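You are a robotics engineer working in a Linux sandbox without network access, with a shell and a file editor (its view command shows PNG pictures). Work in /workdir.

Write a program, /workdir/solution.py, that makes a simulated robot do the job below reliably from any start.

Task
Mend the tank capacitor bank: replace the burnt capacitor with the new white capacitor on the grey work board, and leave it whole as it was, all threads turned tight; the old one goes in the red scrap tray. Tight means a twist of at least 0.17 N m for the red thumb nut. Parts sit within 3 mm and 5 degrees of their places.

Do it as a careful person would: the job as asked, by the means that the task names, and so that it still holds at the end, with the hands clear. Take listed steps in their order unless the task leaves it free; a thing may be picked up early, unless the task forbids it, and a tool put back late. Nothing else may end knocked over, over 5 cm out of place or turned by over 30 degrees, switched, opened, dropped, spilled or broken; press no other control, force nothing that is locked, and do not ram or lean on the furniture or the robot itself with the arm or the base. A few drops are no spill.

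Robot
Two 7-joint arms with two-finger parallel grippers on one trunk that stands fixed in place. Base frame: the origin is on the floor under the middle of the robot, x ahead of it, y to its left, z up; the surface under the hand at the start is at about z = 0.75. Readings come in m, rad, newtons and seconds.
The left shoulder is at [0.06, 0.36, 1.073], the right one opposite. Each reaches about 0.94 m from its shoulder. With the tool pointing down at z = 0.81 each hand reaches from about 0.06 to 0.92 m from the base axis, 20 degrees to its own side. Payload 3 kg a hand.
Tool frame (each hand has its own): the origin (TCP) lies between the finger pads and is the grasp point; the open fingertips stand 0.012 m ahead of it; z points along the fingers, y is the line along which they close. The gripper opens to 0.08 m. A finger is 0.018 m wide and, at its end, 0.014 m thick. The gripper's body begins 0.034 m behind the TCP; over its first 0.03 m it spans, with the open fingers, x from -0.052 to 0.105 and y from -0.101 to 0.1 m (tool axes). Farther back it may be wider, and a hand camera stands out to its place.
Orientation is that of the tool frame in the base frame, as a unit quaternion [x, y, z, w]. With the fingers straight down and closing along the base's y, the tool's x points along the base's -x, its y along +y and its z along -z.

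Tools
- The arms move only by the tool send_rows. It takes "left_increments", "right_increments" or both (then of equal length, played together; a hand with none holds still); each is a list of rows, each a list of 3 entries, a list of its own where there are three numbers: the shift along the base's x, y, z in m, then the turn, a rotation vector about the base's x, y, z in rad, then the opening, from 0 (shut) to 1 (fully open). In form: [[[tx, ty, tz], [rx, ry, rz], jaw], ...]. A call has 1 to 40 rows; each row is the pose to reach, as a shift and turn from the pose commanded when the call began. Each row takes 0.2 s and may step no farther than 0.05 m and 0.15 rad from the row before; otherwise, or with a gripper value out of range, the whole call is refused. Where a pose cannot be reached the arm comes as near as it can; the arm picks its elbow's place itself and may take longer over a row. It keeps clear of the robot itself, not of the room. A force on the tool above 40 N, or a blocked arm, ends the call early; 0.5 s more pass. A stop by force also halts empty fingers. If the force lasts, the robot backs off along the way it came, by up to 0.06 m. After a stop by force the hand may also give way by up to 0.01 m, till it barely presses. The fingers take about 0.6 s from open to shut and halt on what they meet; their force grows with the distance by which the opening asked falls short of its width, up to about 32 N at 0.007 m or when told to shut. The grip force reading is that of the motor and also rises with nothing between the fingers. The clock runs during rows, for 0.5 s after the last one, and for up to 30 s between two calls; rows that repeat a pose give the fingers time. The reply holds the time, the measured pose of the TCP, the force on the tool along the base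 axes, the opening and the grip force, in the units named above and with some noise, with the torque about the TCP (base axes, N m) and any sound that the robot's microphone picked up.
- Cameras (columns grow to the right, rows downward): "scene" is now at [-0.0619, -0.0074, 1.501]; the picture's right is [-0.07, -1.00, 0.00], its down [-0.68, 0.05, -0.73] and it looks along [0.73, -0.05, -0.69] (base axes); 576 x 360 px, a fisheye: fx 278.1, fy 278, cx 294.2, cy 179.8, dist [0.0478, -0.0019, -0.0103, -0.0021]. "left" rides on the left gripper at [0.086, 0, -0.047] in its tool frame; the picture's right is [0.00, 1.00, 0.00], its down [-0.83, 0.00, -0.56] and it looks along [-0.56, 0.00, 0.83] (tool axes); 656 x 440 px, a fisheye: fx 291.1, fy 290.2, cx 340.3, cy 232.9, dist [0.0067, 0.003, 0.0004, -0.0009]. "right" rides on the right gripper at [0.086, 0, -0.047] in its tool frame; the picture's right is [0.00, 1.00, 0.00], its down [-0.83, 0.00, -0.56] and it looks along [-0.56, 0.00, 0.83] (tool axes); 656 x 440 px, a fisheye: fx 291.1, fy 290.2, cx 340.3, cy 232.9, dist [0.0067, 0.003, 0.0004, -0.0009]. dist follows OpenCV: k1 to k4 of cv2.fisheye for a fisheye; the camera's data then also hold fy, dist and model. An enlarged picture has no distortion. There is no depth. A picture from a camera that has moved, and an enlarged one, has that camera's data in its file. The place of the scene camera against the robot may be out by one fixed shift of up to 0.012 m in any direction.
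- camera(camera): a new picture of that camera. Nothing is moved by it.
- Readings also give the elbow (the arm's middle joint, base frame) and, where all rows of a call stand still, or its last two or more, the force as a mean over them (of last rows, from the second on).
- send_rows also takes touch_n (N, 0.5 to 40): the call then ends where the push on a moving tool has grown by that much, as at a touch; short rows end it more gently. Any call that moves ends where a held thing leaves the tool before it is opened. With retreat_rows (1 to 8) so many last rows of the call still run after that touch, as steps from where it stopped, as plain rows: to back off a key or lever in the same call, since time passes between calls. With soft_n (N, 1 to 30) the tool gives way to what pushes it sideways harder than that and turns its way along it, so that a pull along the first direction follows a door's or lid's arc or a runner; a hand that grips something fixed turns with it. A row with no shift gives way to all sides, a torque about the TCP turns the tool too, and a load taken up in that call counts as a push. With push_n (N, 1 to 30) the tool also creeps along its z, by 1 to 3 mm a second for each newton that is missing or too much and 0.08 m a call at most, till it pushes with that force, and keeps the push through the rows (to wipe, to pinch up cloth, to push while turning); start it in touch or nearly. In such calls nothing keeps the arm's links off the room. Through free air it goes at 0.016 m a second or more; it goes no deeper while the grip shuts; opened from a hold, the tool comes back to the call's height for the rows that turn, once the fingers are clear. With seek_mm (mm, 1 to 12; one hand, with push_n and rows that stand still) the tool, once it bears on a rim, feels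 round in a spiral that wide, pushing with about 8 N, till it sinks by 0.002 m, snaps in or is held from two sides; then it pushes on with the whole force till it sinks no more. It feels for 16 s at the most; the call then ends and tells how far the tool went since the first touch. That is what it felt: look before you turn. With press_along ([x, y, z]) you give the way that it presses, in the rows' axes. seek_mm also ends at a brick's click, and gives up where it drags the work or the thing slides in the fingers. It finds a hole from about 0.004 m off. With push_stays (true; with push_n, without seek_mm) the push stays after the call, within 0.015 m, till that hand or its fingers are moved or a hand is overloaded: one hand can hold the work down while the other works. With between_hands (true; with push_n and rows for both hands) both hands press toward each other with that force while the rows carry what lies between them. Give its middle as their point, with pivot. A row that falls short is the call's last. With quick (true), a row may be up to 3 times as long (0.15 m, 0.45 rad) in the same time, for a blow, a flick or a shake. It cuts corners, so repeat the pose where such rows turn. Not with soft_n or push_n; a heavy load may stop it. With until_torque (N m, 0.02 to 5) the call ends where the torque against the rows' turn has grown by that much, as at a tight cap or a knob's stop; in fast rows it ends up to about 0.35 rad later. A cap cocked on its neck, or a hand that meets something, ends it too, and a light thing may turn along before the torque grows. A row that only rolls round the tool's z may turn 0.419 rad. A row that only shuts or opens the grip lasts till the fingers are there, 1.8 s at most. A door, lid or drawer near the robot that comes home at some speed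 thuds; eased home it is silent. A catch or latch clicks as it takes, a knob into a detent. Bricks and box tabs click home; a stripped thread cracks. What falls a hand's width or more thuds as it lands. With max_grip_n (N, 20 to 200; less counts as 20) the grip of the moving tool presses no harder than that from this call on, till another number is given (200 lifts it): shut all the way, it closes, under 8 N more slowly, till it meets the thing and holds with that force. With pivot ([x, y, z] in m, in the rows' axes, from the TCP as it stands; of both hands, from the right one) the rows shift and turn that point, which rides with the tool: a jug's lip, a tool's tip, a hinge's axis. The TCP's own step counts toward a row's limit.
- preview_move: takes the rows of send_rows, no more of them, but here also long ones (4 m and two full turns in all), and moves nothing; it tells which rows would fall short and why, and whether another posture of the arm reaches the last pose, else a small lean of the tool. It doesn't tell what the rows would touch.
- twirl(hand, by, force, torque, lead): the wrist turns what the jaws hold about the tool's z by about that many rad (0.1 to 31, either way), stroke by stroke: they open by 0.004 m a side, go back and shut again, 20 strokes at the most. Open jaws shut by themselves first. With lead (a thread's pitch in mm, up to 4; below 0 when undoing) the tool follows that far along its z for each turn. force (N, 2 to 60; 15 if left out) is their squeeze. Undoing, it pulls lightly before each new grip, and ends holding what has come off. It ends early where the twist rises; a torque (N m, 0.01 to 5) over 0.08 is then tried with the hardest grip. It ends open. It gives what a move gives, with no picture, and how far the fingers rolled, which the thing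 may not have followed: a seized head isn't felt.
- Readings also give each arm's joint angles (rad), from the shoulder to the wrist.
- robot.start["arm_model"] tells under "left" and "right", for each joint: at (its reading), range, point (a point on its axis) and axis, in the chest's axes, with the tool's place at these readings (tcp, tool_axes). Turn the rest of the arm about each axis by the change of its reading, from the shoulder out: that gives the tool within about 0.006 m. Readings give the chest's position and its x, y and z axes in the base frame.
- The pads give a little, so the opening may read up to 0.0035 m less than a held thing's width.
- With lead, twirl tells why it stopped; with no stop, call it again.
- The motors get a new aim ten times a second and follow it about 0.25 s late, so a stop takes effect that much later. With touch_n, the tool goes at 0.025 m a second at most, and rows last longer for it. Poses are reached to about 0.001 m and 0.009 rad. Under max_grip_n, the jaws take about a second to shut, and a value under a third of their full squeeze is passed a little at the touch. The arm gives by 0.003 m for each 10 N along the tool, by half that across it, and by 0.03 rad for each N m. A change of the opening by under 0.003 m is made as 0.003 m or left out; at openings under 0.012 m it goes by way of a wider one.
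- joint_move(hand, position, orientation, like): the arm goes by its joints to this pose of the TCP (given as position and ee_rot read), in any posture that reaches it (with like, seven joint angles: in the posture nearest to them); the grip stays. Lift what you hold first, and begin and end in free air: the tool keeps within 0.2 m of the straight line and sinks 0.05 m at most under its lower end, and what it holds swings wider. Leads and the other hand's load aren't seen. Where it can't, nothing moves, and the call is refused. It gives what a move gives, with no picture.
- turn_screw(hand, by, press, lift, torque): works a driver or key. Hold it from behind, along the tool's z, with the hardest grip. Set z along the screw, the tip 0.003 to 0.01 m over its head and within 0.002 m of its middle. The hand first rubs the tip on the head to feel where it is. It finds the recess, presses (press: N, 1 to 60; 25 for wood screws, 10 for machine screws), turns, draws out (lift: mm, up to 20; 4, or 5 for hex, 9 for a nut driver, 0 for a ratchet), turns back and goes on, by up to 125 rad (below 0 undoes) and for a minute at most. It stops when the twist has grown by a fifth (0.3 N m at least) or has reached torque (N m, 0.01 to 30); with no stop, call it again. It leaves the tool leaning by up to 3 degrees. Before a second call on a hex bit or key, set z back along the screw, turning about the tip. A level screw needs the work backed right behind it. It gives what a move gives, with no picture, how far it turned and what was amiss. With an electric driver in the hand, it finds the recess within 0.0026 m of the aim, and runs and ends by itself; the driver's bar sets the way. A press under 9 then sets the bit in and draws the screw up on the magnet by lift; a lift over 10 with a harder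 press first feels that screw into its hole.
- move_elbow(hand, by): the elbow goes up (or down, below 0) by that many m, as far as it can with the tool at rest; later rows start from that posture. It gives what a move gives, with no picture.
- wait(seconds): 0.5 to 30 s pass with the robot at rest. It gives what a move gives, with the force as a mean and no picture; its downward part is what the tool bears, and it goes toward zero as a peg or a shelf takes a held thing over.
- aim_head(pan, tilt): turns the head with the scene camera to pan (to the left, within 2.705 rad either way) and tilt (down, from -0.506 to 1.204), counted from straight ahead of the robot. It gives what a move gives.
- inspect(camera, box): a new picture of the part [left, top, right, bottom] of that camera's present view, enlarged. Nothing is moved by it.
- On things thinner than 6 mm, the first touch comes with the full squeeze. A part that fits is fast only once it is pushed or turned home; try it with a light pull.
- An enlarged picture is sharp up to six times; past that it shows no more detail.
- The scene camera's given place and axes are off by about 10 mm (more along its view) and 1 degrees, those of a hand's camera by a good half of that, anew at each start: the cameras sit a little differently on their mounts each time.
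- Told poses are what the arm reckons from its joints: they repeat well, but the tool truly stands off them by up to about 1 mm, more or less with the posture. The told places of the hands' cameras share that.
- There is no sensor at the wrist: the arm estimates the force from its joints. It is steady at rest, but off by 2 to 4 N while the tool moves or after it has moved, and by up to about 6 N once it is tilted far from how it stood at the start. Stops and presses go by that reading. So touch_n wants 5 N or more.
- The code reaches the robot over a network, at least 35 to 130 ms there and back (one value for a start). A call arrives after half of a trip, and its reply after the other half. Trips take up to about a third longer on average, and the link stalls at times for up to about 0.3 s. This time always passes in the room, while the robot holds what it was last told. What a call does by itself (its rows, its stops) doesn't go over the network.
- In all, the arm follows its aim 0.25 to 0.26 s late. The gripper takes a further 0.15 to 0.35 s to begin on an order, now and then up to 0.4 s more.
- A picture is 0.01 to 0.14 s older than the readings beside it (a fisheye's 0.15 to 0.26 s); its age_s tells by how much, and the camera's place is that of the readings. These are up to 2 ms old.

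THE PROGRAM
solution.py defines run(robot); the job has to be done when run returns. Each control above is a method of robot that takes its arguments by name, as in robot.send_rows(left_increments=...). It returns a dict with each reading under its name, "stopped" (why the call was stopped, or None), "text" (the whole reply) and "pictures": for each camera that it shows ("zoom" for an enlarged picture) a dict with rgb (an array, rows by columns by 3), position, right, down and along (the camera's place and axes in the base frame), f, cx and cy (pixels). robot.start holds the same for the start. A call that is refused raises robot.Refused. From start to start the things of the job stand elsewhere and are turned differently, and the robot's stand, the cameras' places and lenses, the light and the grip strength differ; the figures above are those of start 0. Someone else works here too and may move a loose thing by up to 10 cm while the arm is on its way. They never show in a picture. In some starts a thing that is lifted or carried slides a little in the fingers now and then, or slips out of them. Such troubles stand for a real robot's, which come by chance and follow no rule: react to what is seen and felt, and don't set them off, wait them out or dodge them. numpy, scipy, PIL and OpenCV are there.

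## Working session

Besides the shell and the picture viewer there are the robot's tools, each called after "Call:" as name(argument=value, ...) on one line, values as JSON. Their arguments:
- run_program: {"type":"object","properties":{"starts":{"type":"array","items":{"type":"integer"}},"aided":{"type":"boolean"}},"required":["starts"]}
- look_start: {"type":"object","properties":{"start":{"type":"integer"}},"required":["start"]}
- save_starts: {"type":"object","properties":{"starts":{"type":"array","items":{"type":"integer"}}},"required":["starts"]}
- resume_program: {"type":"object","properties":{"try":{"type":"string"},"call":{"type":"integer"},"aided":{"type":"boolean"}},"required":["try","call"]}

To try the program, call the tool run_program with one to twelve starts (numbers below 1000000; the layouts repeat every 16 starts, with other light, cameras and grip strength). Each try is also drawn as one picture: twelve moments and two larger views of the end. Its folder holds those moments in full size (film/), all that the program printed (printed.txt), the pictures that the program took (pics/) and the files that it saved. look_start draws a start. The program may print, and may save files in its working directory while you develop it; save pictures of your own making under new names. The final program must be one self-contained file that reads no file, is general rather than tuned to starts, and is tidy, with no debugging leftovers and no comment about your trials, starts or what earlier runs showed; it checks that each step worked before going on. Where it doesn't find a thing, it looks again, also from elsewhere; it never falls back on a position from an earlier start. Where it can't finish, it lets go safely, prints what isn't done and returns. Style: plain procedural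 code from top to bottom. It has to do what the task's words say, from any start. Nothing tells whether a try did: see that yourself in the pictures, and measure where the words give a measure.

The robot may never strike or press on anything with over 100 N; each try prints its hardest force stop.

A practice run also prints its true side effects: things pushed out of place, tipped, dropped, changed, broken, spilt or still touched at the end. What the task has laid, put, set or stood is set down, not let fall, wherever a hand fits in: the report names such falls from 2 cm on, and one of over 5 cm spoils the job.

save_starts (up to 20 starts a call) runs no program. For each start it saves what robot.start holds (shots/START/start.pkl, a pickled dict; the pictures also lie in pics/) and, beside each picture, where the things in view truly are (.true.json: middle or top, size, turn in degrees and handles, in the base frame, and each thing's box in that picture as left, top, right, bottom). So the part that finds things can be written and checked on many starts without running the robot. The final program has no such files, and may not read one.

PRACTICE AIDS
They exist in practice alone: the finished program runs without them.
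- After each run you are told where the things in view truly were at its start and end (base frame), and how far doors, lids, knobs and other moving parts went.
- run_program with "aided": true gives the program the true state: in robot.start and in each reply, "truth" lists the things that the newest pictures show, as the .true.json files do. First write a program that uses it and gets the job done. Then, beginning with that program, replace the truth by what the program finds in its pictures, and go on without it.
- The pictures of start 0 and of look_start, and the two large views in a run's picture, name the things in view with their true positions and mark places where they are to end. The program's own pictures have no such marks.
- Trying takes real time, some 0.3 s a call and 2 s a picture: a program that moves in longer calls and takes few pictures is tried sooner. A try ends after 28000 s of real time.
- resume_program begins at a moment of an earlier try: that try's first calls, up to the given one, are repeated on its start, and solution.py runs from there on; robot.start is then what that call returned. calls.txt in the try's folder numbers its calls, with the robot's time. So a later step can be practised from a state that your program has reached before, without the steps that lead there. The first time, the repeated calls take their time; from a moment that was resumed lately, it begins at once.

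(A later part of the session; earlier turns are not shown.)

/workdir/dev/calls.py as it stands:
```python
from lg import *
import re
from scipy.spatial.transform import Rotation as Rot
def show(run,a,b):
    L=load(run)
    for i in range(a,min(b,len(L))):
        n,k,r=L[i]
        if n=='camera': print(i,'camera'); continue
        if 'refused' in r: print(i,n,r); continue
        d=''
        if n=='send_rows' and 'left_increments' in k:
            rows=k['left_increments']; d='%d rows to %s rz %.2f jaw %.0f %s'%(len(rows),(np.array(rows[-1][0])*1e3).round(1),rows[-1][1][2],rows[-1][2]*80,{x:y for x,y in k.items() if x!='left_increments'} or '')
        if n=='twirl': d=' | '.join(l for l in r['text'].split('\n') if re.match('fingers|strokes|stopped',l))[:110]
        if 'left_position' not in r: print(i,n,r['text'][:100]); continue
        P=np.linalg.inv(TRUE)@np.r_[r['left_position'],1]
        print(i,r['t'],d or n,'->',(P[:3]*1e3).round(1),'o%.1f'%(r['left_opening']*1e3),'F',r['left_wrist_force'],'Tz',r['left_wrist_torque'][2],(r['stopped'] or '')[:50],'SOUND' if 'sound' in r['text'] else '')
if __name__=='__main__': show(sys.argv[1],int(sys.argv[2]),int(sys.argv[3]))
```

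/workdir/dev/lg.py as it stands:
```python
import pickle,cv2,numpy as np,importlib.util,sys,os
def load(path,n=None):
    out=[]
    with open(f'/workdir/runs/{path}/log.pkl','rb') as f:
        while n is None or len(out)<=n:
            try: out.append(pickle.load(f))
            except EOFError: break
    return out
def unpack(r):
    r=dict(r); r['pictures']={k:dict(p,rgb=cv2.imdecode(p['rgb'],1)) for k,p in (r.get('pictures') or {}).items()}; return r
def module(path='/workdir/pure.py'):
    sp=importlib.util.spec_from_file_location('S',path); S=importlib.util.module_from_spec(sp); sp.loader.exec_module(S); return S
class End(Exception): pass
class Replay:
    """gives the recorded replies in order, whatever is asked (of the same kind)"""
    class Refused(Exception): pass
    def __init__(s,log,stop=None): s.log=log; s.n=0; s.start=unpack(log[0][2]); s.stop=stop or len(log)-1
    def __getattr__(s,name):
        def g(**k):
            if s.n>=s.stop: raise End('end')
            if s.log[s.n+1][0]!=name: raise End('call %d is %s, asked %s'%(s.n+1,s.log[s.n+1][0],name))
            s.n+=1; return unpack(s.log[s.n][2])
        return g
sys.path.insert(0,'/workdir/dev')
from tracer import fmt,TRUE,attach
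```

```bash
cd /workdir/dev; python3 calls.py 049_start24 150 260 | grep -v preview_move | cut -c1-165; echo; python3 calls.py 049_start11 78 100 | cut -c1-165
```

```text
150 339.0 2 rows to [-0.2  0.3  0.8] rz 0.00 jaw 0  -> [-254.6   33.7   63.5] o24.9 F [0.0, 1.3, -1.2] Tz -0.17  
151 341.2 9 rows to [  0.    0.  -24.7] rz 0.00 jaw 0 {'touch_n': 7} -> [-254.9   33.6   46.7] o24.9 F [-1.5, -1.1, 0.9] Tz 0.02 stopped in row 9 (left hand): the fo
152 342.4 1 rows to [0. 0. 0.] rz 0.00 jaw 38  -> [-254.8   33.6   46.6] o37.8 F [-0.7, -0.5, 0.9] Tz -0.18  
153 343.6 3 rows to [ 0.  0. 30.] rz 0.00 jaw 38  -> [-254.7   34.8   76.6] o37.8 F [0.3, 0.9, 0.9] Tz -0.22  
154 camera
155 346.2 9 rows to [94.6 73.6 15.7] rz 0.52 jaw 38  -> [-135.5   19.7   91.7] o37.8 F [-1.5, 0.4, 2.3] Tz -0.23  
156 camera
157 347.7 3 rows to [ -0.5  -0.4 -19.4] rz 0.00 jaw 38  -> [-136.    19.5   73. ] o37.8 F [1.0, -1.9, 0.7] Tz -0.09  
158 350.4 11 rows to [  0.    0.  -30.7] rz 0.00 jaw 38 {'touch_n': 7} -> [-136.5   19.3   42.5] o37.8 F [1.3, 0.4, 1.8] Tz -0.07  
159 351.6 1 rows to [0. 0. 0.] rz 0.00 jaw 0  -> [-136.6   19.4   42.4] o24.9 F [0.9, 0.2, 1.8] Tz -0.05  
160 352.6 2 rows to [0.  0.  5.1] rz 0.00 jaw 0 {'touch_n': 15} -> [-136.8   19.2   47.3] o24.9 F [1.4, 1.0, -1.3] Tz -0.12  
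161 355.9 11 rows to [ 44.7  33.  107.1] rz -0.72 jaw 34  -> [-81.5  11.  154.8] o33.8 F [0.0, -0.1, -0.8] Tz -0.23  
162 357.4 1 rows to [0. 0. 0.] rz 0.00 jaw 0  -> [-81.5  11.1 154.9] o0.0 F [-0.1, -0.2, -1.0] Tz -0.24  
163 358.6 1 rows to [0. 0. 0.] rz 0.00 jaw 38  -> [-81.5  11.1 154.9] o38.0 F [-0.1, -0.2, -1.1] Tz -0.24  
164 359.9 3 rows to [ 0.  0. 30.] rz 0.00 jaw 38  -> [-81.4  11.2 185. ] o38.0 F [-0.5, 1.7, 0.5] Tz -0.05  
165 362.0 wait -> [-81.4  11.2 184.8] o38.0 F [-0.5, 1.7, 0.2] Tz -0.04  
166 363.5 4 rows to [ -0.2  -0.1 -20.7] rz 0.20 jaw 38  -> [-82.   11.4 163.7] o38.0 F [-1.0, 1.6, -0.3] Tz -0.02  
167 camera
168 367.1 5 rows to [-37.7 -77.8 -39.4] rz 0.00 jaw 38  -> [-163.6  -17.1  124.1] o38.0 F [-0.6, -0.1, 0.3] Tz -0.15  
169 camera
170 370.8 15 rows to [-0.1  0.1  0.2] rz -1.57 jaw 38  -> [-163.3  -16.5  125. ] o38.0 F [1.5, 1.0, -0.9] Tz -0.25  
171 camera
173 385.5 21 rows to [ -9.8   1.  -50.7] rz 2.13 jaw 38  -> [-170.    -9.3   73.8] o38.0 F [0.3, 1.5, 0.1] Tz -0.19  
174 camera
176 387.0 3 rows to [  0.    0.6 -22.9] rz -0.00 jaw 38  -> [-169.1   -8.7   51.3] o38.0 F [-1.2, 2.1, 1.7] Tz -0.01  
177 389.8 11 rows to [  0.    0.  -30.4] rz -0.00 jaw 38 {'touch_n': 7} -> [-169.1   -9.    20.4] o38.0 F [0.1, 0.3, 0.2] Tz -0.08  
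178 390.9 1 rows to [0. 0. 0.] rz 0.00 jaw 0  -> [-169.1   -9.    20.6] o24.5 F [0.2, 0.4, 0.2] Tz -0.08  
179 391.9 2 rows to [0. 0. 5.] rz -0.00 jaw 0 {'touch_n': 15} -> [-169.1   -8.7   25.1] o24.5 F [-0.3, 1.3, -0.9] Tz -0.22  
181 397.0 22 rows to [-85.3  55.8  56.1] rz -1.78 jaw 0  -> [-189.4   90.8   81.9] o24.5 F [0.6, 2.6, 0.7] Tz -0.12  
182 400.8 16 rows to [-49.4  32.3 -52.3] rz -1.06 jaw 0  -> [-202.1  148.6   29.4] o24.5 F [0.4, 0.5, -1.5] Tz -0.18  
183 camera
185 402.3 3 rows to [ 0.9  0.3 -0.6] rz 0.00 jaw 0  -> [-201.4  147.9   29.2] o24.5 F [0.0, 0.5, -0.8] Tz -0.15  
186 404.6 9 rows to [  0.    0.  -24.4] rz 0.00 jaw 0 {'touch_n': 7} -> [-200.7  147.5   13.1] o24.5 F [0.4, 0.0, 1.3] Tz -0.1 stopped in row 8 (left hand): the forc
187 405.8 1 rows to [0. 0. 0.] rz 0.00 jaw 38  -> [-201.5  148.4   13. ] o37.6 F [1.2, 0.6, 0.4] Tz -0.18  
188 406.9 3 rows to [ 0.  0. 30.] rz 0.00 jaw 38  -> [-200.9  148.1   42.7] o37.6 F [0.3, 1.7, -1.4] Tz -0.25  
189 camera
190 412.1 22 rows to [ 0.6 -0.3 95.6] rz 1.73 jaw 38  -> [-201.1  147.6  138.6] o37.6 F [0.7, 1.8, 0.4] Tz -0.05  
191 414.3 8 rows to [ 0.2 -0.1 26. ] rz 0.54 jaw 38  -> [-200.7  147.4  164.3] o37.6 F [0.8, -0.6, -0.9] Tz -0.09  
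192 camera
193 419.4 18 rows to [0.2 0.1 0. ] rz -2.00 jaw 38  -> [-201.1  147.1  164.6] o37.6 F [-0.5, 0.1, -0.5] Tz -0.01  
194 camera
195 425.1 18 rows to [  6.2   5.5 -40.3] rz 2.00 jaw 38  -> [-192.5  146.9  123.9] o37.6 F [0.9, 1.0, -0.3] Tz -0.15  
196 camera
197 428.8 15 rows to [-0.  -0.4  0.4] rz -1.57 jaw 38  -> [-193.1  146.6  124.7] o37.6 F [1.1, 2.6, 1.0] Tz -0.1  
198 camera
201 439.7 22 rows to [ 37.1   5.8 -50.4] rz 2.47 jaw 38  -> [-161.9  124.3   74.2] o37.6 F [-1.0, 0.8, -0.3] Tz -0.12  
202 440.4 1 rows to [0. 0. 0.] rz 0.00 jaw 38  -> [-161.9  124.3   74.3] o37.6 F [-1.0, 0.8, -0.3] Tz -0.11  
203 camera
206 442.2 4 rows to [-28.4  -4.1   0. ] rz 0.00 jaw 38  -> [-185.3  141.6   75. ] o37.6 F [-0.2, -0.6, -0.7] Tz -0.22  
207 camera
210 443.7 3 rows to [  0.3   0.2 -29.2] rz -0.00 jaw 38  -> [-185.   141.6   44.9] o37.6 F [-0.3, 1.4, 1.6] Tz -0.14  
211 446.3 10 rows to [  0.    0.  -29.1] rz 0.00 jaw 38 {'touch_n': 7} -> [-185.   141.6   16.4] o37.6 F [-0.4, -0.9, -0.7] Tz 0.02  
212 447.4 1 rows to [0. 0. 0.] rz 0.00 jaw 0  -> [-185.   141.4   16.3] o24.5 F [-0.3, -0.9, -0.8] Tz 0.02  
213 448.4 2 rows to [0. 0. 5.] rz 0.00 jaw 0 {'touch_n': 15} -> [-185.1  142.    20.7] o24.5 F [-1.8, -2.1, 0.1] Tz -0.21  
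215 452.9 19 rows to [-13.    3.3   9.9] rz -0.83 jaw 0  -> [-191.9  153.2   30.7] o24.5 F [1.5, 0.6, 0.5] Tz -0.24  
216 camera
218 454.2 2 rows to [-0.3  0.2 -0.1] rz 0.00 jaw 0  -> [-191.9  153.2   30.8] o24.5 F [1.6, 0.7, 0.5] Tz -0.23  
219 456.6 9 rows to [  0.    0.  -24.2] rz 0.00 jaw 0 {'touch_n': 7} -> [-191.5  153.4   12.5] o24.5 F [0.5, 1.5, 1.9] Tz -0.08 stopped in row 9 (left hand): the for
220 457.7 1 rows to [0. 0. 0.] rz 0.00 jaw 38  -> [-191.6  153.5   12.4] o37.6 F [0.6, 1.3, 1.5] Tz -0.09  
221 458.9 3 rows to [ 0.   0.  30.3] rz 0.00 jaw 38  -> [-192.1  153.9   43.2] o37.6 F [0.4, 1.7, 0.9] Tz -0.33  
222 camera
223 461.0 7 rows to [  1.9  -1.  121.1] rz 0.00 jaw 38  -> [-191.1  151.2  163.4] o37.6 F [-0.1, 2.3, 0.1] Tz -0.09  
224 camera
225 463.9 4 rows to [-31.7  31.9 -39.1] rz 0.00 jaw 38  -> [-191.4  196.4  125.1] o37.6 F [-0.4, 0.2, 0.1] Tz -0.02  
226 camera
227 467.6 15 rows to [ 0.5  0.2 -0.8] rz -1.57 jaw 38  -> [-191.3  196.4  123.7] o37.6 F [0.7, 0.1, 1.7] Tz -0.09  
228 camera
231 482.0 19 rows to [  5.3  -7.5 -49.4] rz 1.59 jaw 38  -> [-192.2  187.8   74.5] o37.6 F [2.2, 2.1, -0.1] Tz -0.35  
232 camera
235 483.6 3 rows to [ -0.1  -0.8 -32.1] rz -0.00 jaw 38  -> [-192.7  186.7   41.6] o37.6 F [0.8, 1.2, 1.3] Tz -0.16  
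236 486.1 10 rows to [  0.    0.  -29.2] rz -0.00 jaw 38 {'touch_n': 7} -> [-193.3  186.3   13.3] o37.6 F [1.0, 1.0, 0.9] Tz -0.12  
237 487.3 1 rows to [0. 0. 0.] rz 0.00 jaw 0  -> [-193.2  186.3   13.4] o0.0 F [1.3, 1.2, 0.6] Tz -0.07  
238 488.5 1 rows to [0. 0. 0.] rz 0.00 jaw 38  -> [-193.2  186.3   13.4] o38.0 F [1.2, 1.2, 0.7] Tz -0.07  
239 489.6 3 rows to [ 0.  0. 30.] rz 0.00 jaw 38  -> [-193.1  186.7   42.8] o38.0 F [1.9, 1.0, 0.9] Tz -0.3  
240 491.7 wait -> [-193.1  186.7   42.8] o38.0 F [2.1, 1.0, 1.0] Tz -0.33  
241 493.7 7 rows to [ 27.7 -23.8 121.5] rz -0.07 jaw 38  -> [-190.   150.8  164.6] o38.0 F [0.8, -2.5, -0.2] Tz -0.07  
242 camera
243 496.6 4 rows to [-33.4  30.8 -40.3] rz 0.01 jaw 38  -> [-192.1  195.5  124.2] o38.0 F [-0.1, 0.2, 1.0] Tz -0.12  
244 camera
245 500.3 15 rows to [-0.3  0.7  0.1] rz -1.57 jaw 38  -> [-192.1  196.2  124.2] o38.0 F [0.8, -0.4, 1.3] Tz -0.09  
246 camera
249 514.8 19 rows to [ 26.8 -25.3 -49.9] rz 1.63 jaw 38  -> [-190.8  159.3   74.3] o38.0 F [0.0, 0.0, 1.4] Tz -0.03  
250 camera
253 517.1 3 rows to [ -0.1  -0.1 -31.9] rz -0.00 jaw 38  -> [-190.5  159.9   42.8] o38.0 F [0.0, -0.4, 0.7] Tz 0.06  
254 519.8 11 rows to [  0.    0.  -30.4] rz -0.00 jaw 38 {'touch_n': 7} -> [-190.7  159.5   12.2] o38.0 F [0.6, 0.5, 1.2] Tz 0.03  
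255 521.0 1 rows to [0. 0. 0.] rz 0.00 jaw 0  -> [-190.6  159.9   12.1] o0.0 F [-0.7, 1.5, 1.7] Tz 0.06  
256 522.2 1 rows to [0. 0. 0.] rz 0.00 jaw 38  -> [-190.7  159.6   12.2] o38.0 F [0.6, 0.5, 1.9] Tz -0.01  
257 523.3 3 rows to [ 0.  0. 30.] rz 0.00 jaw 38  -> [-191.1  159.8   42.3] o38.0 F [-1.0, 1.3, 2.4] Tz -0.06  
258 525.4 wait -> [-191.1  159.9   42.2] o38.0 F [-1.1, 1.4, 2.3] Tz -0.06  
259 527.4 7 rows to [-27.9  23.4 122. ] rz -0.08 jaw 38  -> [-194.   195.9  164.1] o38.0 F [0.8, 1.3, 1.5] Tz -0.04  

78 206.6 8 rows to [ 0.   0.  23.3] rz 0.00 jaw 0 {'touch_n': 15} -> [ -0.4   1.8 121.4] o49.3 F [-0.4, -1.0, -1.4] Tz -0.12  
79 208.8 6 rows to [-89.5  88.1   8. ] rz 0.01 jaw 58  -> [ -1.9 127.3 129.6] o58.1 F [0.2, -0.5, -0.6] Tz -0.07  
80 210.4 1 rows to [0. 0. 0.] rz 0.00 jaw 0  -> [ -1.9 127.3 129.5] o0.0 F [0.1, -0.4, -0.6] Tz -0.06  
81 211.8 1 rows to [0. 0. 0.] rz 0.00 jaw 62  -> [ -1.9 127.2 129.6] o62.2 F [0.3, -0.3, -0.7] Tz -0.06  
82 212.9 3 rows to [ 0.  0. 30.] rz 0.00 jaw 62  -> [ -1.9 127.6 159.4] o62.2 F [-0.7, -0.8, -1.1] Tz 0.03  
83 214.9 wait -> [ -2.  127.6 159.3] o62.2 F [-0.7, -0.7, -1.1] Tz 0.01  
84 216.1 3 rows to [ 0.7 -0.7  3.9] rz -0.00 jaw 62  -> [ -2.1 126.4 162.7] o62.2 F [0.4, -0.8, -1.5] Tz 0.0  
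85 camera
86 220.7 18 rows to [-0.1  0.3  0.6] rz -2.00 jaw 62  -> [ -1.6 126.3 163.3] o62.2 F [-0.1, -0.9, -0.6] Tz 0.11  
87 camera
88 225.3 18 rows to [ 17.6 -88.6  50. ] rz 2.00 jaw 62  -> [-52.5  51.5 213.9] o62.2 F [-0.1, -0.5, -0.4] Tz -0.12  
89 camera
90 227.8 8 rows to [-126.6 -126.9   -0.6] rz -0.00 jaw 62  -> [-231.1   50.8  213.2] o62.2 F [0.0, 0.2, -1.4] Tz -0.01  
91 camera
92 231.4 13 rows to [2.539e+02 2.543e+02 1.000e-01] rz -0.00 jaw 62  -> [128.6  52.3 213.1] o62.2 F [0.5, -0.1, 0.0] Tz -0.04  
93 camera
94 236.7 22 rows to [ -77.3 -177.9    0.2] rz -2.50 jaw 62  -> [-52.1 -19.2 213.8] o62.2 F [0.9, -0.7, -0.2] Tz 0.04  
95 camera
96 239.2 8 rows to [-127.4 -126.8   -0.5] rz -0.00 jaw 62  -> [-231.7  -19.3  213. ] o62.2 F [1.1, -0.2, 0.0] Tz 0.01  
97 camera
98 242.5 12 rows to [205.8 268.3   0.3] rz -0.00 jaw 62  -> [103.2  25.5 213.2] o62.2 F [0.7, -0.8, -0.2] Tz -0.04  
99 camera
```

View /workdir/runs/049_start24/film.png

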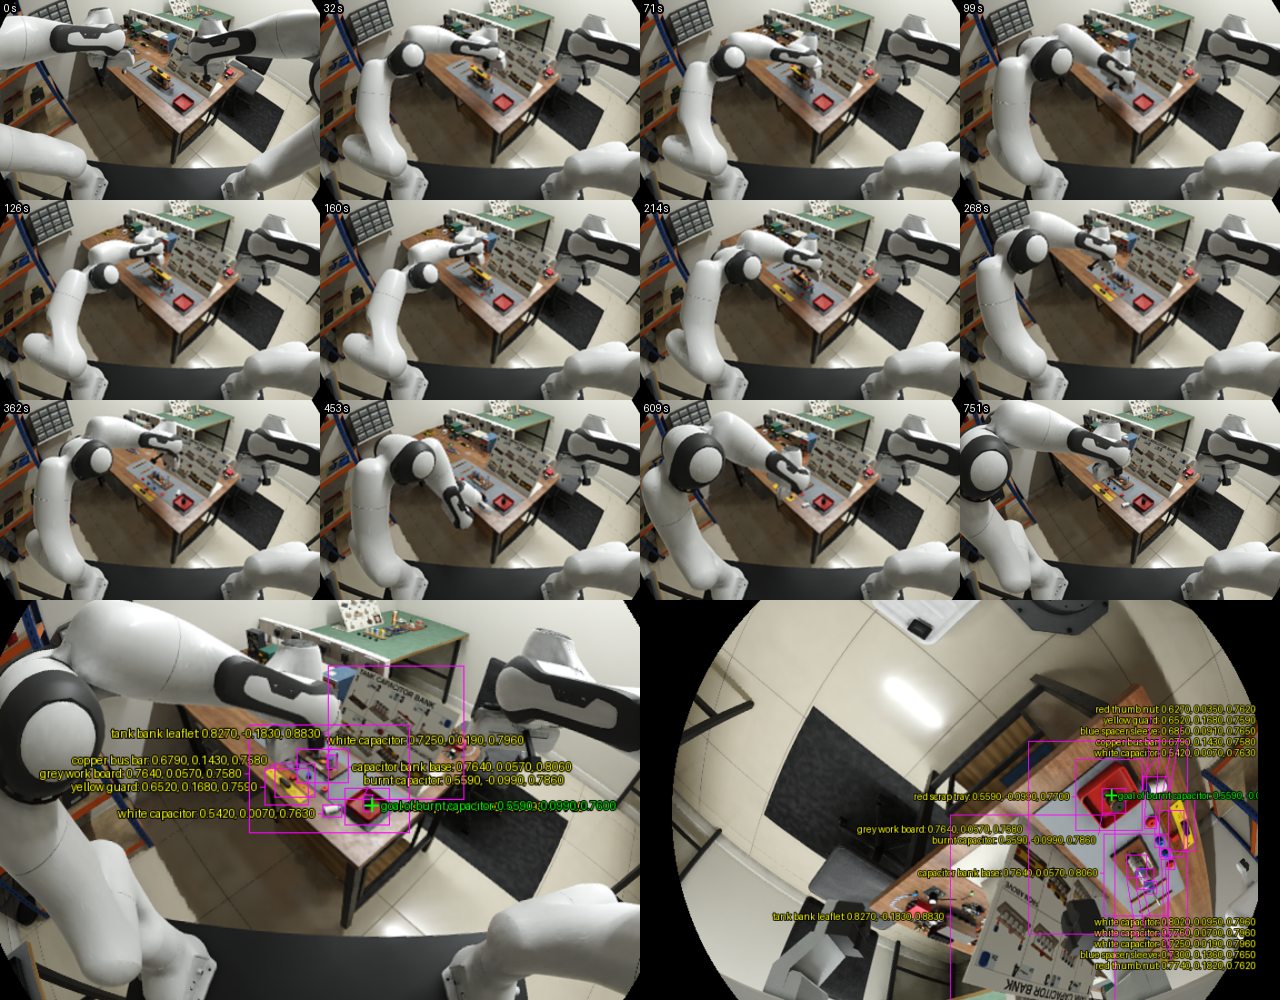

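```bash
cd /workdir/runs/049_start24; ls pics | sed -n 1,5p; python3 - <<'EOF'
from PIL import Image, ImageDraw
import glob
ks=[189,192,196,198,203,207,222,224,226,228,232,242,244,246,250,260]
ims=[]
for k in ks:
    f=glob.glob('pics/%03d_*left*.png'%k)+glob.glob('pics/%03d_*left*.jpg'%k)
    if not f: print('no',k); continue
    im=Image.open(f[0]).convert('RGB').resize((394,264)); ImageDraw.Draw(im).text((4,4),str(k),fill=(255,255,0)); ims.append(im)
W=Image.new('RGB',(394*4,264*4))
for i,im in enumerate(ims): W.paste(im,(394*(i%4),264*(i//4)))
W.save('/tmp/s24.png')
EOF
grep -n "" trace.txt | awk -F: '$0 ~ /capacitor/' | sed -n 1,3p | cut -c1-200; wc -l trace.txt
```

```text
000_left.json
000_left.png
000_right.json
000_right.png
000_scene.json
no 192
no 196
no 198
no 207
no 222
no 224
no 226
no 242
no 246
no 250
6:  26.2 14    darkest (capacitor 1,capacitor 2,capacitor 3,capacitor 4) (pic,pic,pic,pic) = capacitor 2 
12:  26.2 14    search new capacitor (pic) = (<-136.2 19.4 0.3 y-54.1 l0.0>,0.8313) 
13:  26.2 14    search new capacitor (pic) = (<-137.7 19.2 0.3 y-45.7 l0.0>,0.8082) 
185 trace.txt
```

View /tmp/s24.png

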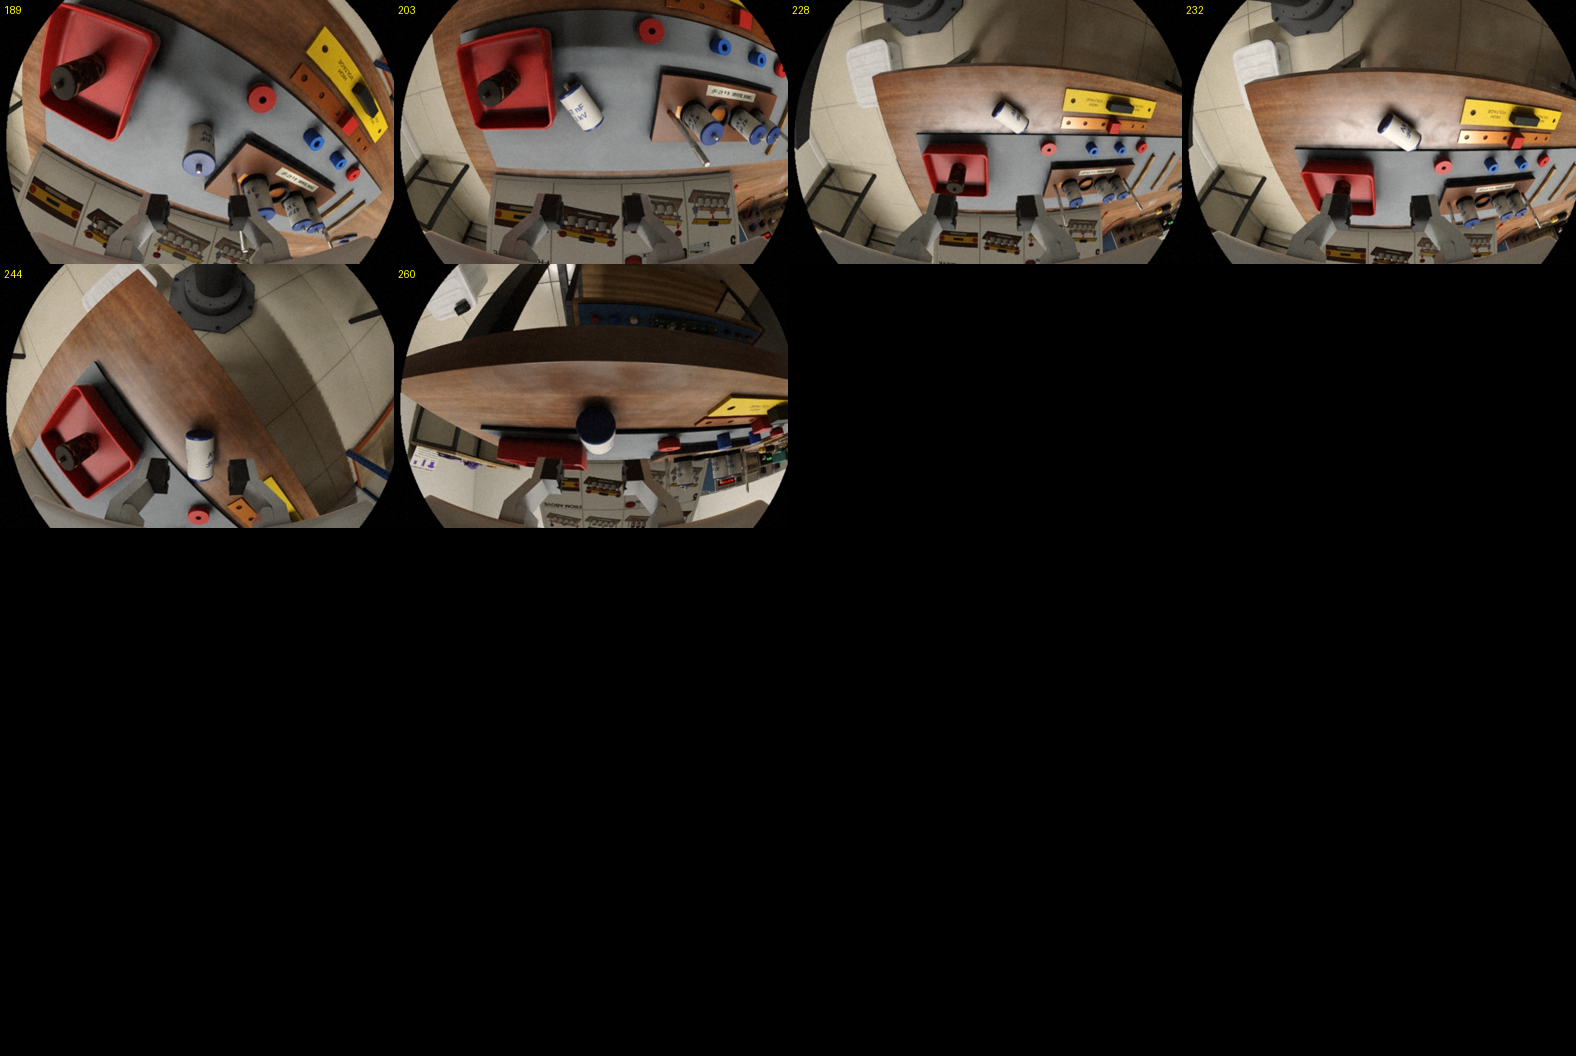

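```bash
cd /workdir/runs/049_start24; awk '$1>=355 && $1<=560' trace.txt | cut -c1-190; ls pics | grep png | tr '\n' ' ' | cut -c1-3000
```

```text
 359.9 165 > find new capacitor
 363.5 167    track_bank = 0.9446 <0.7 0.5 0.3 y0.0 l0.0> 0.9446
 363.5 167    search new capacitor (pic) = (<-163.7 -17.0 13.4 y-147.0 l90.0>,0.804) 
 370.8 171    search new capacitor (pic,pic) 0.06 = (<-189.3 22.4 13.4 y32.3 l90.0>,0.6821) 
 370.8 171    search new capacitor (pic,pic) 0.06 = (<-189.2 22.6 14.0 y33.1 l88.7>,0.6904) 
 370.8 171    examine new capacitor <-163.7 -17.0 13.4 y-147.0 l90.0> = True <-164.7 -16.5 13.4 y32.3 l90.0> loose
 370.8 171    aim plan_grasp new capacitor (-0.018,0.014) 0.05 = None 
 385.5 174    track new capacitor = False <-164.7 -16.5 13.4 y32.3 l90.0> 0.3699
 385.5 175    aim plan_grasp new capacitor parked 0.05 = <-169.5 -8.9 20.9 y122.3 l4.3> 
 391.9 179    lift new capacitor = None grip [-8.1  0.   7.9]
 400.8 183    track_load = None grip [-8.1 -0.   6.7]
 400.8 184    aim plan_release new capacitor parked 0.016 = <-201.3 148.2 12.8 y-44.9 l51.3> 
 404.6 186    sink 0.7688 0.008 = 0.0003155 F[0.4, 0.0, 1.3]
 406.9 189    track new capacitor = False <-200.6 147.4 2.3 y-135.0 l2.0> 0.1062
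 406.9 189 > find new capacitor
 414.3 192    search new capacitor (pic) = (<-227.0 171.3 7.4 y54.9 l90.0>,0.4682) 
 419.4 194    search new capacitor (pic) = (<-192.9 146.6 7.4 y53.1 l90.0>,0.9004) 
 428.8 198    search new capacitor (pic,pic) 0.06 = (<-192.2 146.6 7.4 y52.7 l90.0>,0.4933) 
 428.8 198    search new capacitor (pic,pic) 0.06 = (<-192.1 147.0 8.5 y52.1 l89.0>,0.5867) 
 428.8 198    examine new capacitor <-192.9 146.6 7.4 y53.1 l90.0> = True <-192.1 147.0 8.5 y52.1 l89.0> loose
 428.8 198    aim plan_grasp new capacitor (-0.018,0.014) 0.05 = None 
 440.4 203    track new capacitor = True <-192.1 147.0 8.5 y52.1 l89.0> 0.5012
 442.2 207    track new capacitor = False <-192.1 147.0 8.5 y52.1 l89.0> 0.4678
 442.2 209    aim plan_grasp new capacitor parked 0.05 = <-185.0 141.5 15.8 y142.3 l25.8> 
 448.4 213    lift new capacitor = None grip [ 4.7  0.  11. ]
 452.9 216    track_load = None grip [ 4.7 -0.  11. ]
 452.9 217    aim plan_release new capacitor parked 0.016 = <-192.0 153.5 14.6 y90.1 l31.0> 
 456.6 219    sink 0.7706 0.008 = -0.00212 F[0.5, 1.5, 1.9]
 458.9 222    track new capacitor = False <-191.5 151.9 2.8 y9.9 l2.0> 0
 458.9 222 > find new capacitor
 461.0 224    search new capacitor (pic) = (<-190.9 196.2 7.4 y-0.2 l90.0>,0.6626) 
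 467.6 228    search new capacitor (pic,pic) 0.06 = (<-193.4 196.2 7.4 y3.9 l90.0>,0.6179) 
 467.6 228    search new capacitor (pic,pic) 0.06 = (<-194.4 196.0 6.5 y5.7 l88.5>,0.6037) 
 467.6 228    examine new capacitor <-190.9 196.2 7.4 y-0.2 l90.0> = True <-190.3 150.3 7.4 y3.9 l90.0> loose
 467.6 228    aim plan_grasp new capacitor (-0.018,0.014) 0.05 = None 
 482.0 232    track new capacitor = False <-190.3 150.3 7.4 y3.9 l90.0> 0
 482.0 234    aim plan_grasp new capacitor parked 0.05 = <-192.8 187.2 12.4 y93.9 l30.1> 
 489.6 240 > find new capacitor
 493.7 242    search new capacitor (pic) = (<-191.8 196.2 7.4 y1.3 l90.0>,0.6313) 
 500.3 246    search new capacitor (pic,pic) 0.06 = (<-194.3 196.1 7.4 y5.1 l90.0>,0.5685) 
 500.3 246    search new capacitor (pic,pic) 0.06 = (<-194.6 195.7 5.8 y5.2 l88.0>,0.5895) 
 500.3 246    examine new capacitor <-191.8 196.2 7.4 y1.3 l90.0> = True <-194.3 196.1 7.4 y5.1 l90.0> loose
 500.3 246    aim plan_grasp new capacitor (-0.018,0.014) 0.05 = None 
 514.8 250    search bus bar (pic) = (<1.5 115.5 -5.7 y72.6 l0.0>,0.4423) 
 514.8 250    track bus bar = True <0.9 121.3 -5.7 y0.3 l0.0> 0.5899
 514.8 252    aim plan_grasp new capacitor parked 0.05 = <-191.0 159.3 12.4 y95.1 l25.8> 
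 523.3 258 > find new capacitor
 527.4 260    search new capacitor (pic) = (<-169.1 187.9 7.4 y-17.7 l90.0>,0.5964) 
 533.8 264    search new capacitor (pic,pic) 0.06 = (<-162.1 184.9 7.4 y-28.3 l90.0>,0.5851) 
 533.8 264    search new capacitor (pic,pic) 0.06 = (<-162.1 186.0 13.5 y-28.5 l82.6>,0.5458) 
 533.8 264    examine new capacitor <-169.1 187.9 7.4 y-17.7 l90.0> = True <-162.1 184.9 7.4 y-28.3 l90.0> loose
 547.5 266    search bus bar (pic) = (<1.0 115.4 -5.7 y4.2 l0.0>,0.6741) 
 547.5 266    track bus bar = True <0.9 121.3 -5.7 y0.3 l0.0> 0.588
 547.5 266    track new capacitor = False <-162.1 184.9 7.4 y-28.3 l90.0> 0.4741
 552.2 268    search bus bar (pic,pic) 0.06 = (<0.8 121.5 -5.7 y0.2 l0.0>,0.7736) 
 552.2 268    search bus bar (pic,pic) 0.06 = (<0.9 121.6 -4.7 y0.2 l0.2>,0.7959) 
 552.2 268    examine bus bar <2.3 119.6 -5.7 y-0.8 l0.0> = True <0.8 121.5 -5.7 y0.2 l0.0> loose
 552.2 268    aim plan_grasp new capacitor (-0.018,0.014) 0.05 = None 
000_left.png 000_right.png 000_scene.png 003_left.png 006_left.png 008_left.png 011_left.png 013_left.png 021_left.png 050_left.png 056_left.png 060_left.png 087_left.png 093_left.png 095_left.png 102_left.png 108_left.png 110_left.png 117_left.png 123_left.png 125_left.png 132_left.png 137_left.png 139_left.png 152_left.png 154_left.png 156_left.png 159_left.png 165_left.png 170_left.png 173_left.png 179_left.png 181_left.png 187_left.png 189_left.png 201_left.png 203_left.png 205_left.png 209_left.png 218_left.png 225_left.png 228_left.png 230_left.png 232_left.png 235_left.png 240_left.png 244_left.png 254_left.png 260_left.png 262_left.png 264_left.png 266_left.png 271_left.png 281_left.png 283_left.png 285_left.png 290_left.png 300_left.png 302_left.png 304_left.png 307_left.png 309_left.png 314_left.png 324_left.png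 326_left.png 328_left.png 333_left.png 343_left.png 345_left.png 347_left.png 352_left.png 356_left.png 366_left.png 368_left.png 370_left.png 375_left.png 385_left.png 387_left.png 389_left.png 394_left.png 398_left.png 408_left.png 410_left.png 412_left.png 
```

```bash
cd /workdir; cat src/e_track.py
```

```text
# ---------------------------------------------------------------- keeping track

def observe():
    """Takes a picture and brings the load, the bank and the loose things near by up to date."""
    picture = take_picture()
    if world["held"]:
        track_load(picture)
    x, y, z = carry(inv(world["base"]["pose"]), tool()[:3, 3])
    share = track_bank(picture) if abs(x) < 0.11 and abs(y) < 0.04 and z < 0.18 else None
    if share is not None and share <= FAINT:
        refind_bank()
    for thing in others():
        if thing["place"] == "loose":
            sight = picture["eye"] - thing["pose"][:3, 3]
            thing["seen"] = norm(sight) < min(0.3, 3 * sight[2]) and track(thing, picture)
    return picture


def track_load(picture):
    """Measures how far the held part has slid in the fingers, which shade much of its outline."""
    held = world["held"]
    best, best_score = held["pose"], 0.25
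    for slide in np.arange(0, LONGEST_SLIDE, 0.003):
        guess = tool() @ pose(UP * slide) @ held["grip"]
        found, share = fit([dict(held, pose=guess)], [picture], IN_FINGERS, reach=0.0025, about=tool())
        score = (share or 0) - 10 * distance(found, held["pose"])
        if score > best_score:
            best, best_score = found, score
    held["pose"], held["grip"] = best, inv(tool()) @ best


def track_bank(picture):
    """Follows the bank's base, and gives the share of its outline that was found."""
    found, share = fit([world["base"]], [picture], (0.003, 0.003, 0, 0, 0, 0.03), reach=0.005)
    if (share or 0) > FAINT:
        set_bank(found)
    return share


def refind_bank():
    """Looks for the bank from above: where it was, and then farther and farther round that."""
    last = world["base"]["pose"]
    shifts = sorted(product(np.arange(-3, 4) * 0.035, repeat=2), key=norm)
    for aside in (0, -np.pi / 2):
        go_over(last[:3, 3], 0.22, aside)
        picture = take_picture()
        for shift, spin in product(shifts, (0, 0.3, -0.3)):
            set_bank(nudged(last, (*shift, 0), UP * spin))
            set_bank(fit([world["base"]], [picture], ON_SURFACE, reach=0.025)[0])
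            if (track_bank(picture) or 0) > FAINT:
                if (fit([world["base"], *seated()], [picture], ALONG_STUD)[1] or 0) > SURE:
                    return
        set_bank(last)
    raise Unfinished("the bank cannot be found")


def track(thing, picture):
    """Follows a loose thing, also if it has been moved, and tells whether it was seen."""
    found, share = fit([thing], [picture], ON_SURFACE)
    if share is None:
        return False
    if share < SURE and not thing["toppled"]:
        elsewhere, better = search(thing, [picture], within=0.13)
        if better > max(SURE, share + 0.2):
            found, share = elsewhere, better
    # A known pose is more exact than one picture is, and holds unless the thing has plainly moved.
    known = found if thing["known"] is None else thing["known"]
    moved = sideways(thing["shape"], found, known) > 0.004
    if is_seen(share):
        thing["pose"] = found if moved else known
    thing["doubtful"] = moved or not is_seen(share)
    return is_seen(share)


def height_on_stud(thing, picture):
    """How high above the board a seated part really sits; None if it is not seen there."""
    best, best_share = None, SEEN
    for rise in (0, 0.003, -0.003, 0.006, -0.006, 0.01):
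        found, share = fit([dict(thing, pose=nudged(thing["pose"], UP * rise))], [picture], ALONG_STUD,
                           reach=0.0025)
        if (share or 0) > best_share + 0.03:
            best, best_share = found[2, 3] - world["base"]["pose"][2, 3], share
    return best


def is_sure_of(thing):
    """Whether a thing's pose has just been borne out, by the last picture or by a close look."""
    return thing.pop("examined", False) or thing["seen"] or is_seat(thing["place"])


def find(thing):
    """Looks for a thing from one viewpoint after another, and makes sure of it from close by."""
    last = thing["pose"]
    thing["pose"], thing["place"] = None, "loose"
    views = [(carry(world["board"]["pose"], (x, y, 0)), 0.22, aside)
             for y, aside in ((0.05, 0), (-0.02, -2.5)) for x in (-0.05, -0.23, 0.13)]
    if last is not None:
        views = [(last[:3, 3], 0.17, aside) for aside in (0, -2.0)] + views
    for spot, height, aside in views:
        go_over(spot, height, aside)
        picture = observe()
        guess, share = search(dict(thing, pose=last), [picture], fallen=True)
        if is_seat(thing["seat"]) and is_seen(share_on_seat(thing, [picture])):
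            if examine(thing, seat_pose(thing["seat"])):
                return
        if is_seen(share) and examine(thing, guess):
            return
    raise Unfinished(f"the {thing['name']} cannot be found")


def share_on_seat(thing, pictures):
    if any(other["place"] == thing["seat"] for other in seated()):
        return None
    return fit([dict(thing, pose=seat_pose(thing["seat"]))], pictures, (0.001, 0.001, 0.001, 0, 0, 0))[1]


def examine(thing, guess):
    """Settles a thing's pose from two close views, and tells whether it is really there."""
    pictures = []
    for aside in (0, -np.pi / 2):
        go_over(guess[:3, 3], 0.13, aside)
        pictures.append(observe())
    trial = dict(thing, pose=guess)
    resting, resting_share = search(trial, pictures, 0.06, fallen=True)
    askew, askew_share = search(trial, pictures, 0.06, fallen=True, freedom=ANYHOW)
    options = [(resting_share, resting, "loose"), (askew_share - 0.04, askew, "loose")]
    if is_seat(thing["seat"]):
        options.append(((share_on_seat(thing, pictures) or 0) + 0.1, seat_pose(thing["seat"]), thing["seat"]))
    share, found, place = max(options, key=lambda option: option[0])
    if not is_seen(share):
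        return False
    if place == "loose":
        found = right_way_round(thing, found, pictures)
    thing.update(pose=found, known=found, place=place, examined=True, doubtful=False,
                 toppled=lean_of(found) > STEEP)
    return True


def right_way_round(thing, frame, pictures):
    """The pose or its reverse, for a part whose outline hardly tells one end from the other."""
    kind, known = thing["shape"], thing["known"]
    if kind is NUT and abs(frame[2, 2]) > 0.9:
        upside_down = any(shows_boss(frame, picture) for picture in pictures)
        return frame if upside_down == (frame[2, 2] < 0) else end_for_end(kind, frame)
    if kind is NUT and known is not None and frame[:2, 2] @ known[:2, 2] < -0.3:
        return turned_over(kind, frame)   # it points the way that it last leaned
    if kind is GUARD and any(lacks_handle(frame, picture) for picture in pictures):
        return turned_over(kind, frame)
    if kind is CAPACITOR and lean_of(frame) > STEEP:
        return max(frame, end_for_end(kind, frame),
                   key=lambda way: sum(terminal_glint(way, picture) for picture in pictures))
    return frame


def end_for_end(kind, frame):
    return frame @ pose(UP * kind["top"], (np.pi, 0, 0))


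def turned_over(kind, frame):
    return frame @ pose(2 * kind["middle"], (np.pi, 0, 0))


def lacks_handle(frame, picture):
    """Whether the guard is as yellow in the middle as elsewhere, though this pose has its handle in view."""
    points = carry(frame, [(x, 0, 0.004) for x in np.linspace(-0.08, 0.08, 17)])
    _, green, blue = sample(picture, picture["image"], points[None])[0].T
    facing = unit(picture["eye"] - points[8]) @ frame[:3, 2] > 0.3
    return facing and (green - blue)[7:10].min() > max(0.7 * np.median(green - blue), 0.15)


def terminal_glint(frame, picture):
    """How much brighter the place of a capacitor's terminal is than what lies on either side of it."""
    axis = carry(frame, UP * (CAPACITOR["top"] + np.linspace(0.003, 0.006, 4)[:, None]))
    across = unit(np.cross(frame[:3, 2], axis[0] - picture["eye"]))
    points = axis + across * np.linspace(-0.005, 0.005, 11)[:, None, None]
    levels = sample(picture, picture["image"], points).mean((1, 2))
    return levels[3:-3].max() - max(levels[0], levels[-1])


def shows_boss(frame, picture):
    """Whether a nut that lies flat shows the dark flank of its boss, and so is upside down."""
    top = carry(frame, UP * NUT["top"] / 2) + UP * NUT["top"] / 2
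    toward = picture["eye"] - top
    angles = np.arctan2(toward[1], toward[0]) + np.linspace(-0.6, 0.6, 7)
    rays = np.c_[np.cos(angles), np.sin(angles), 0 * angles][:, None] * np.linspace(0.004, 0.012, 17)[:, None]
    red = sample(picture, picture["image"], top + rays)[..., 0].mean(0)
    brim = np.minimum(np.maximum.accumulate(red), np.maximum.accumulate(red[::-1])[::-1])
    return bool((red < 0.94 * brim).any())
```

```bash
cd /workdir; sed -n 1,200p src/a_model.py | grep -n "" | sed -n 8,175p | cut -d: -f2-
```

```text
import re
from functools import lru_cache
from itertools import chain, product

import cv2
import numpy as np
from numpy.linalg import inv, norm
from scipy.spatial.transform import Rotation

UP = np.array([0.0, 0.0, 1.0])
FINGERS_DOWN = np.diag([-1.0, 1.0, -1.0])
LEFT_SHOULDER = np.array([0.06, 0.36, 1.073])
RIGHT_HAND_REST = np.array([0.42, -0.36, 1.10])
ARM_LENGTH = 0.717         # from the shoulder to the wrist
WRIST_SWEEP = 5.4          # how far the wrist can roll, rad
TURNS_OF_THE_WRIST = np.array(sorted(range(-12, 12), key=abs)) * np.pi / 12
FULL_OPENING = 0.08
FINGERTIP = 0.012          # how far the fingertips stand ahead of the tool's origin
FINGER_ROOM = 0.012        # how much wider than a part the fingers open
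MARGIN = 0.0012            # least room between the hand and anything else
ROOMS = {7: 0.0, 4: 0.1, 2: 0.3, 0: 0.5}   # millimetres to spare sideways, and what so few cost a plan
TABLE_HEIGHT = 0.75
MAP_CORNER = np.array([0.0, -0.8])
MAP_CELLS = (1600, 1400)   # rows along y and columns along x, a millimetre each

BOARD_THICKNESS = 0.006
STUDS = (-0.084, 0.084)
CUPS = (-0.054, -0.018, 0.018, 0.054)
CAPACITOR_SEAT, BAR_SEAT, SLEEVE_SEAT, GUARD_SEAT, NUT_SEAT = 0.014, 0.060, 0.063, 0.081, 0.0848
NUT_START = NUT_SEAT + 0.006   # where a nut rests on the beginning of the thread
THREAD_PITCH = 0.001
LEAD_PER_RAD = THREAD_PITCH / (2 * np.pi)
SHORT_STROKE = 1.3         # enough to take a snug nut to the twist at which the pads slip, rad
NUT_PRESS = 0.0012         # how far the hand presses a nut down while turning it on
NUT_TORQUE = 0.23          # with a margin over the 0.17 N m asked for
OPEN_GROUND = (-0.19, 0.138)   # in the board's frame: where a toppled part is easiest to grip anew
STEEP = 0.45               # a hand that has to lean more than this cannot feel a part onto its seat
WORK_AREA = ((-0.35, -0.115), (0.35, 0.21))   # in the board's frame: where things are searched for
OVERSHOOT = 0.008          # how far below its expected rest a part is felt for
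LONGEST_SLIDE = 0.016      # how far a part can slide in the fingers and still be held
SEAT_OFFSETS = ((0, 0), (-0.0014, 0), (0.0014, 0), (0, 0.0012), (0, -0.0012), (-0.0028, 0), (0.0028, 0))

# For each colour: its hue and the span round it in degrees, and the saturations where it begins and is full.
HUES = {"red": (0, 10, 0.25, 0.4), "yellow": (51, 12, 0.35, 0.5), "blue": (-132, 28, 0.14, 0.26),
        "brown": (14, 22, 0.12, 0.25), "tan": (37, 7, 0.22, 0.3)}
FAINT, SEEN, SURE = 0.35, 0.5, 0.7   # shares of an outline found in a picture
# How far a fit may be expected to shift and turn its subject: x, y, z in m, then about x, y, z in rad.
ON_SURFACE = (0.01, 0.01, 0, 0, 0, 0.2)
ANYHOW = (0.01, 0.01, 0.01, 0.3, 0.3, 0.3)
IN_FINGERS = (0, 0, 0.005, 0, 0, 0)
ALONG_STUD = (0.0002, 0.0002, 0.01, 0, 0, 0)
CAMERA_PLAY = (0.0006, 0.0006, 0.0012, 0.0012, 0.0012, 0.0012)

world = {}


class Unfinished(Exception):
    """The job cannot go on."""


class Astray(Exception):
    """The part being handled is not where the model has it."""


# ---------------------------------------------------------------- geometry

def pose(position=(0, 0, 0), turn=(0, 0, 0)):
    result = np.eye(4)
    result[:3, :3] = Rotation.from_rotvec(turn).as_matrix()
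    result[:3, 3] = position
    return result


def carry(frame, points):
    return np.asarray(points) @ frame[:3, :3].T + frame[:3, 3]


def nudged(frame, shift=(0, 0, 0), turn=(0, 0, 0)):
    """The pose shifted along the base axes and turned about its own origin."""
    result = pose(frame[:3, 3] + shift, turn)
    result[:3, :3] = result[:3, :3] @ frame[:3, :3]
    return result


def at_height(frame, height):
    return nudged(frame, UP * (height - frame[2, 3]))


def turn_between(start, goal):
    return Rotation.from_matrix(goal[:3, :3] @ start[:3, :3].T).as_rotvec()


def distance(first, second):
    return norm(first[:3, 3] - second[:3, 3])


def sideways(kind, first, second):
    """How far any point of a thing of this kind moves sideways between two poses."""
    return norm((carry(first, kind["bulk"]) - carry(second, kind["bulk"]))[:, :2], axis=1).max()


def yaw_of(frame):
    return np.arctan2(frame[1, 0], frame[0, 0])


def lean_of(frame):
    return np.arccos(np.clip(frame[2, 2], -1, 1))


def slant_of(grip):
    """How far the hand leans when the part that it holds in this grip is upright."""
    return np.pi - lean_of(grip)


def wrap(angle):
    return (angle + np.pi) % (2 * np.pi) - np.pi


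def unit(vectors):
    return vectors / np.maximum(norm(vectors, axis=-1, keepdims=True), 1e-12)


def ramp(value, zero, one):
    return np.clip((value - zero) / (one - zero), 0, 1)


# ---------------------------------------------------------------- the parts

def prism(plan, low, high, colour=None, hollow=False):
    """An upright convex solid: its planes, points along its edges and points that fill it."""
    bottom, top = (np.c_[plan, np.full(len(plan), height)] for height in (low, high))
    sides = unit(np.cross(np.roll(top, -1, 0) - top, UP))
    points, ways, faces = [], [], []
    for i, side in enumerate(sides):
        j = (i + 1) % len(sides)
        for start, end, other in ((top[i], top[j], UP), (bottom[i], bottom[j], -UP),
                                  (bottom[i], top[i], sides[i - 1])):
            count = int(np.clip(np.ceil(norm(end - start) / 0.003), 1, 50))
            points += [start + (end - start) * (k + 0.5) / count for k in range(count)]
            ways += [unit(end - start)] * count
            faces += [(side, other)] * count
    normals = np.vstack([sides, UP, -UP])
    offsets = np.r_[(sides * top).sum(1), high, -low]
    spans = [np.linspace(a, b, int((b - a) / 0.005) + 2)
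             for a, b in zip(np.min(plan, 0), np.max(plan, 0))]
    grid = np.stack(np.meshgrid(*spans, np.linspace(low, high, 3)), -1).reshape(-1, 3)
    corners = np.vstack([bottom, top])
    bulk = np.vstack([corners, grid[(grid @ normals.T < offsets + 1e-6).all(1)]])
    return dict(points=np.array(points), ways=np.array(ways), faces=np.array(faces), bulk=bulk,
                normals=normals, offsets=offsets, corners=corners, colour=colour, hollow=hollow)


def disc(diameter, low, high, colour=None, x=0.0):
    angles = np.arange(24) * np.pi / 12
    radius = 0.503 * diameter
    return prism(np.c_[x + radius * np.cos(angles), radius * np.sin(angles)], low, high, colour)


def block(xs, ys, low, high, **looks):
    (left, right), (near, far) = sorted(xs), sorted(ys)
    return prism([(left, near), (right, near), (right, far), (left, far)], low, high, **looks)


def slab(length, width, low, high, **looks):
    return block((-length / 2, length / 2), (-width / 2, width / 2), low, high, **looks)


def skin(lows, highs, step):
```

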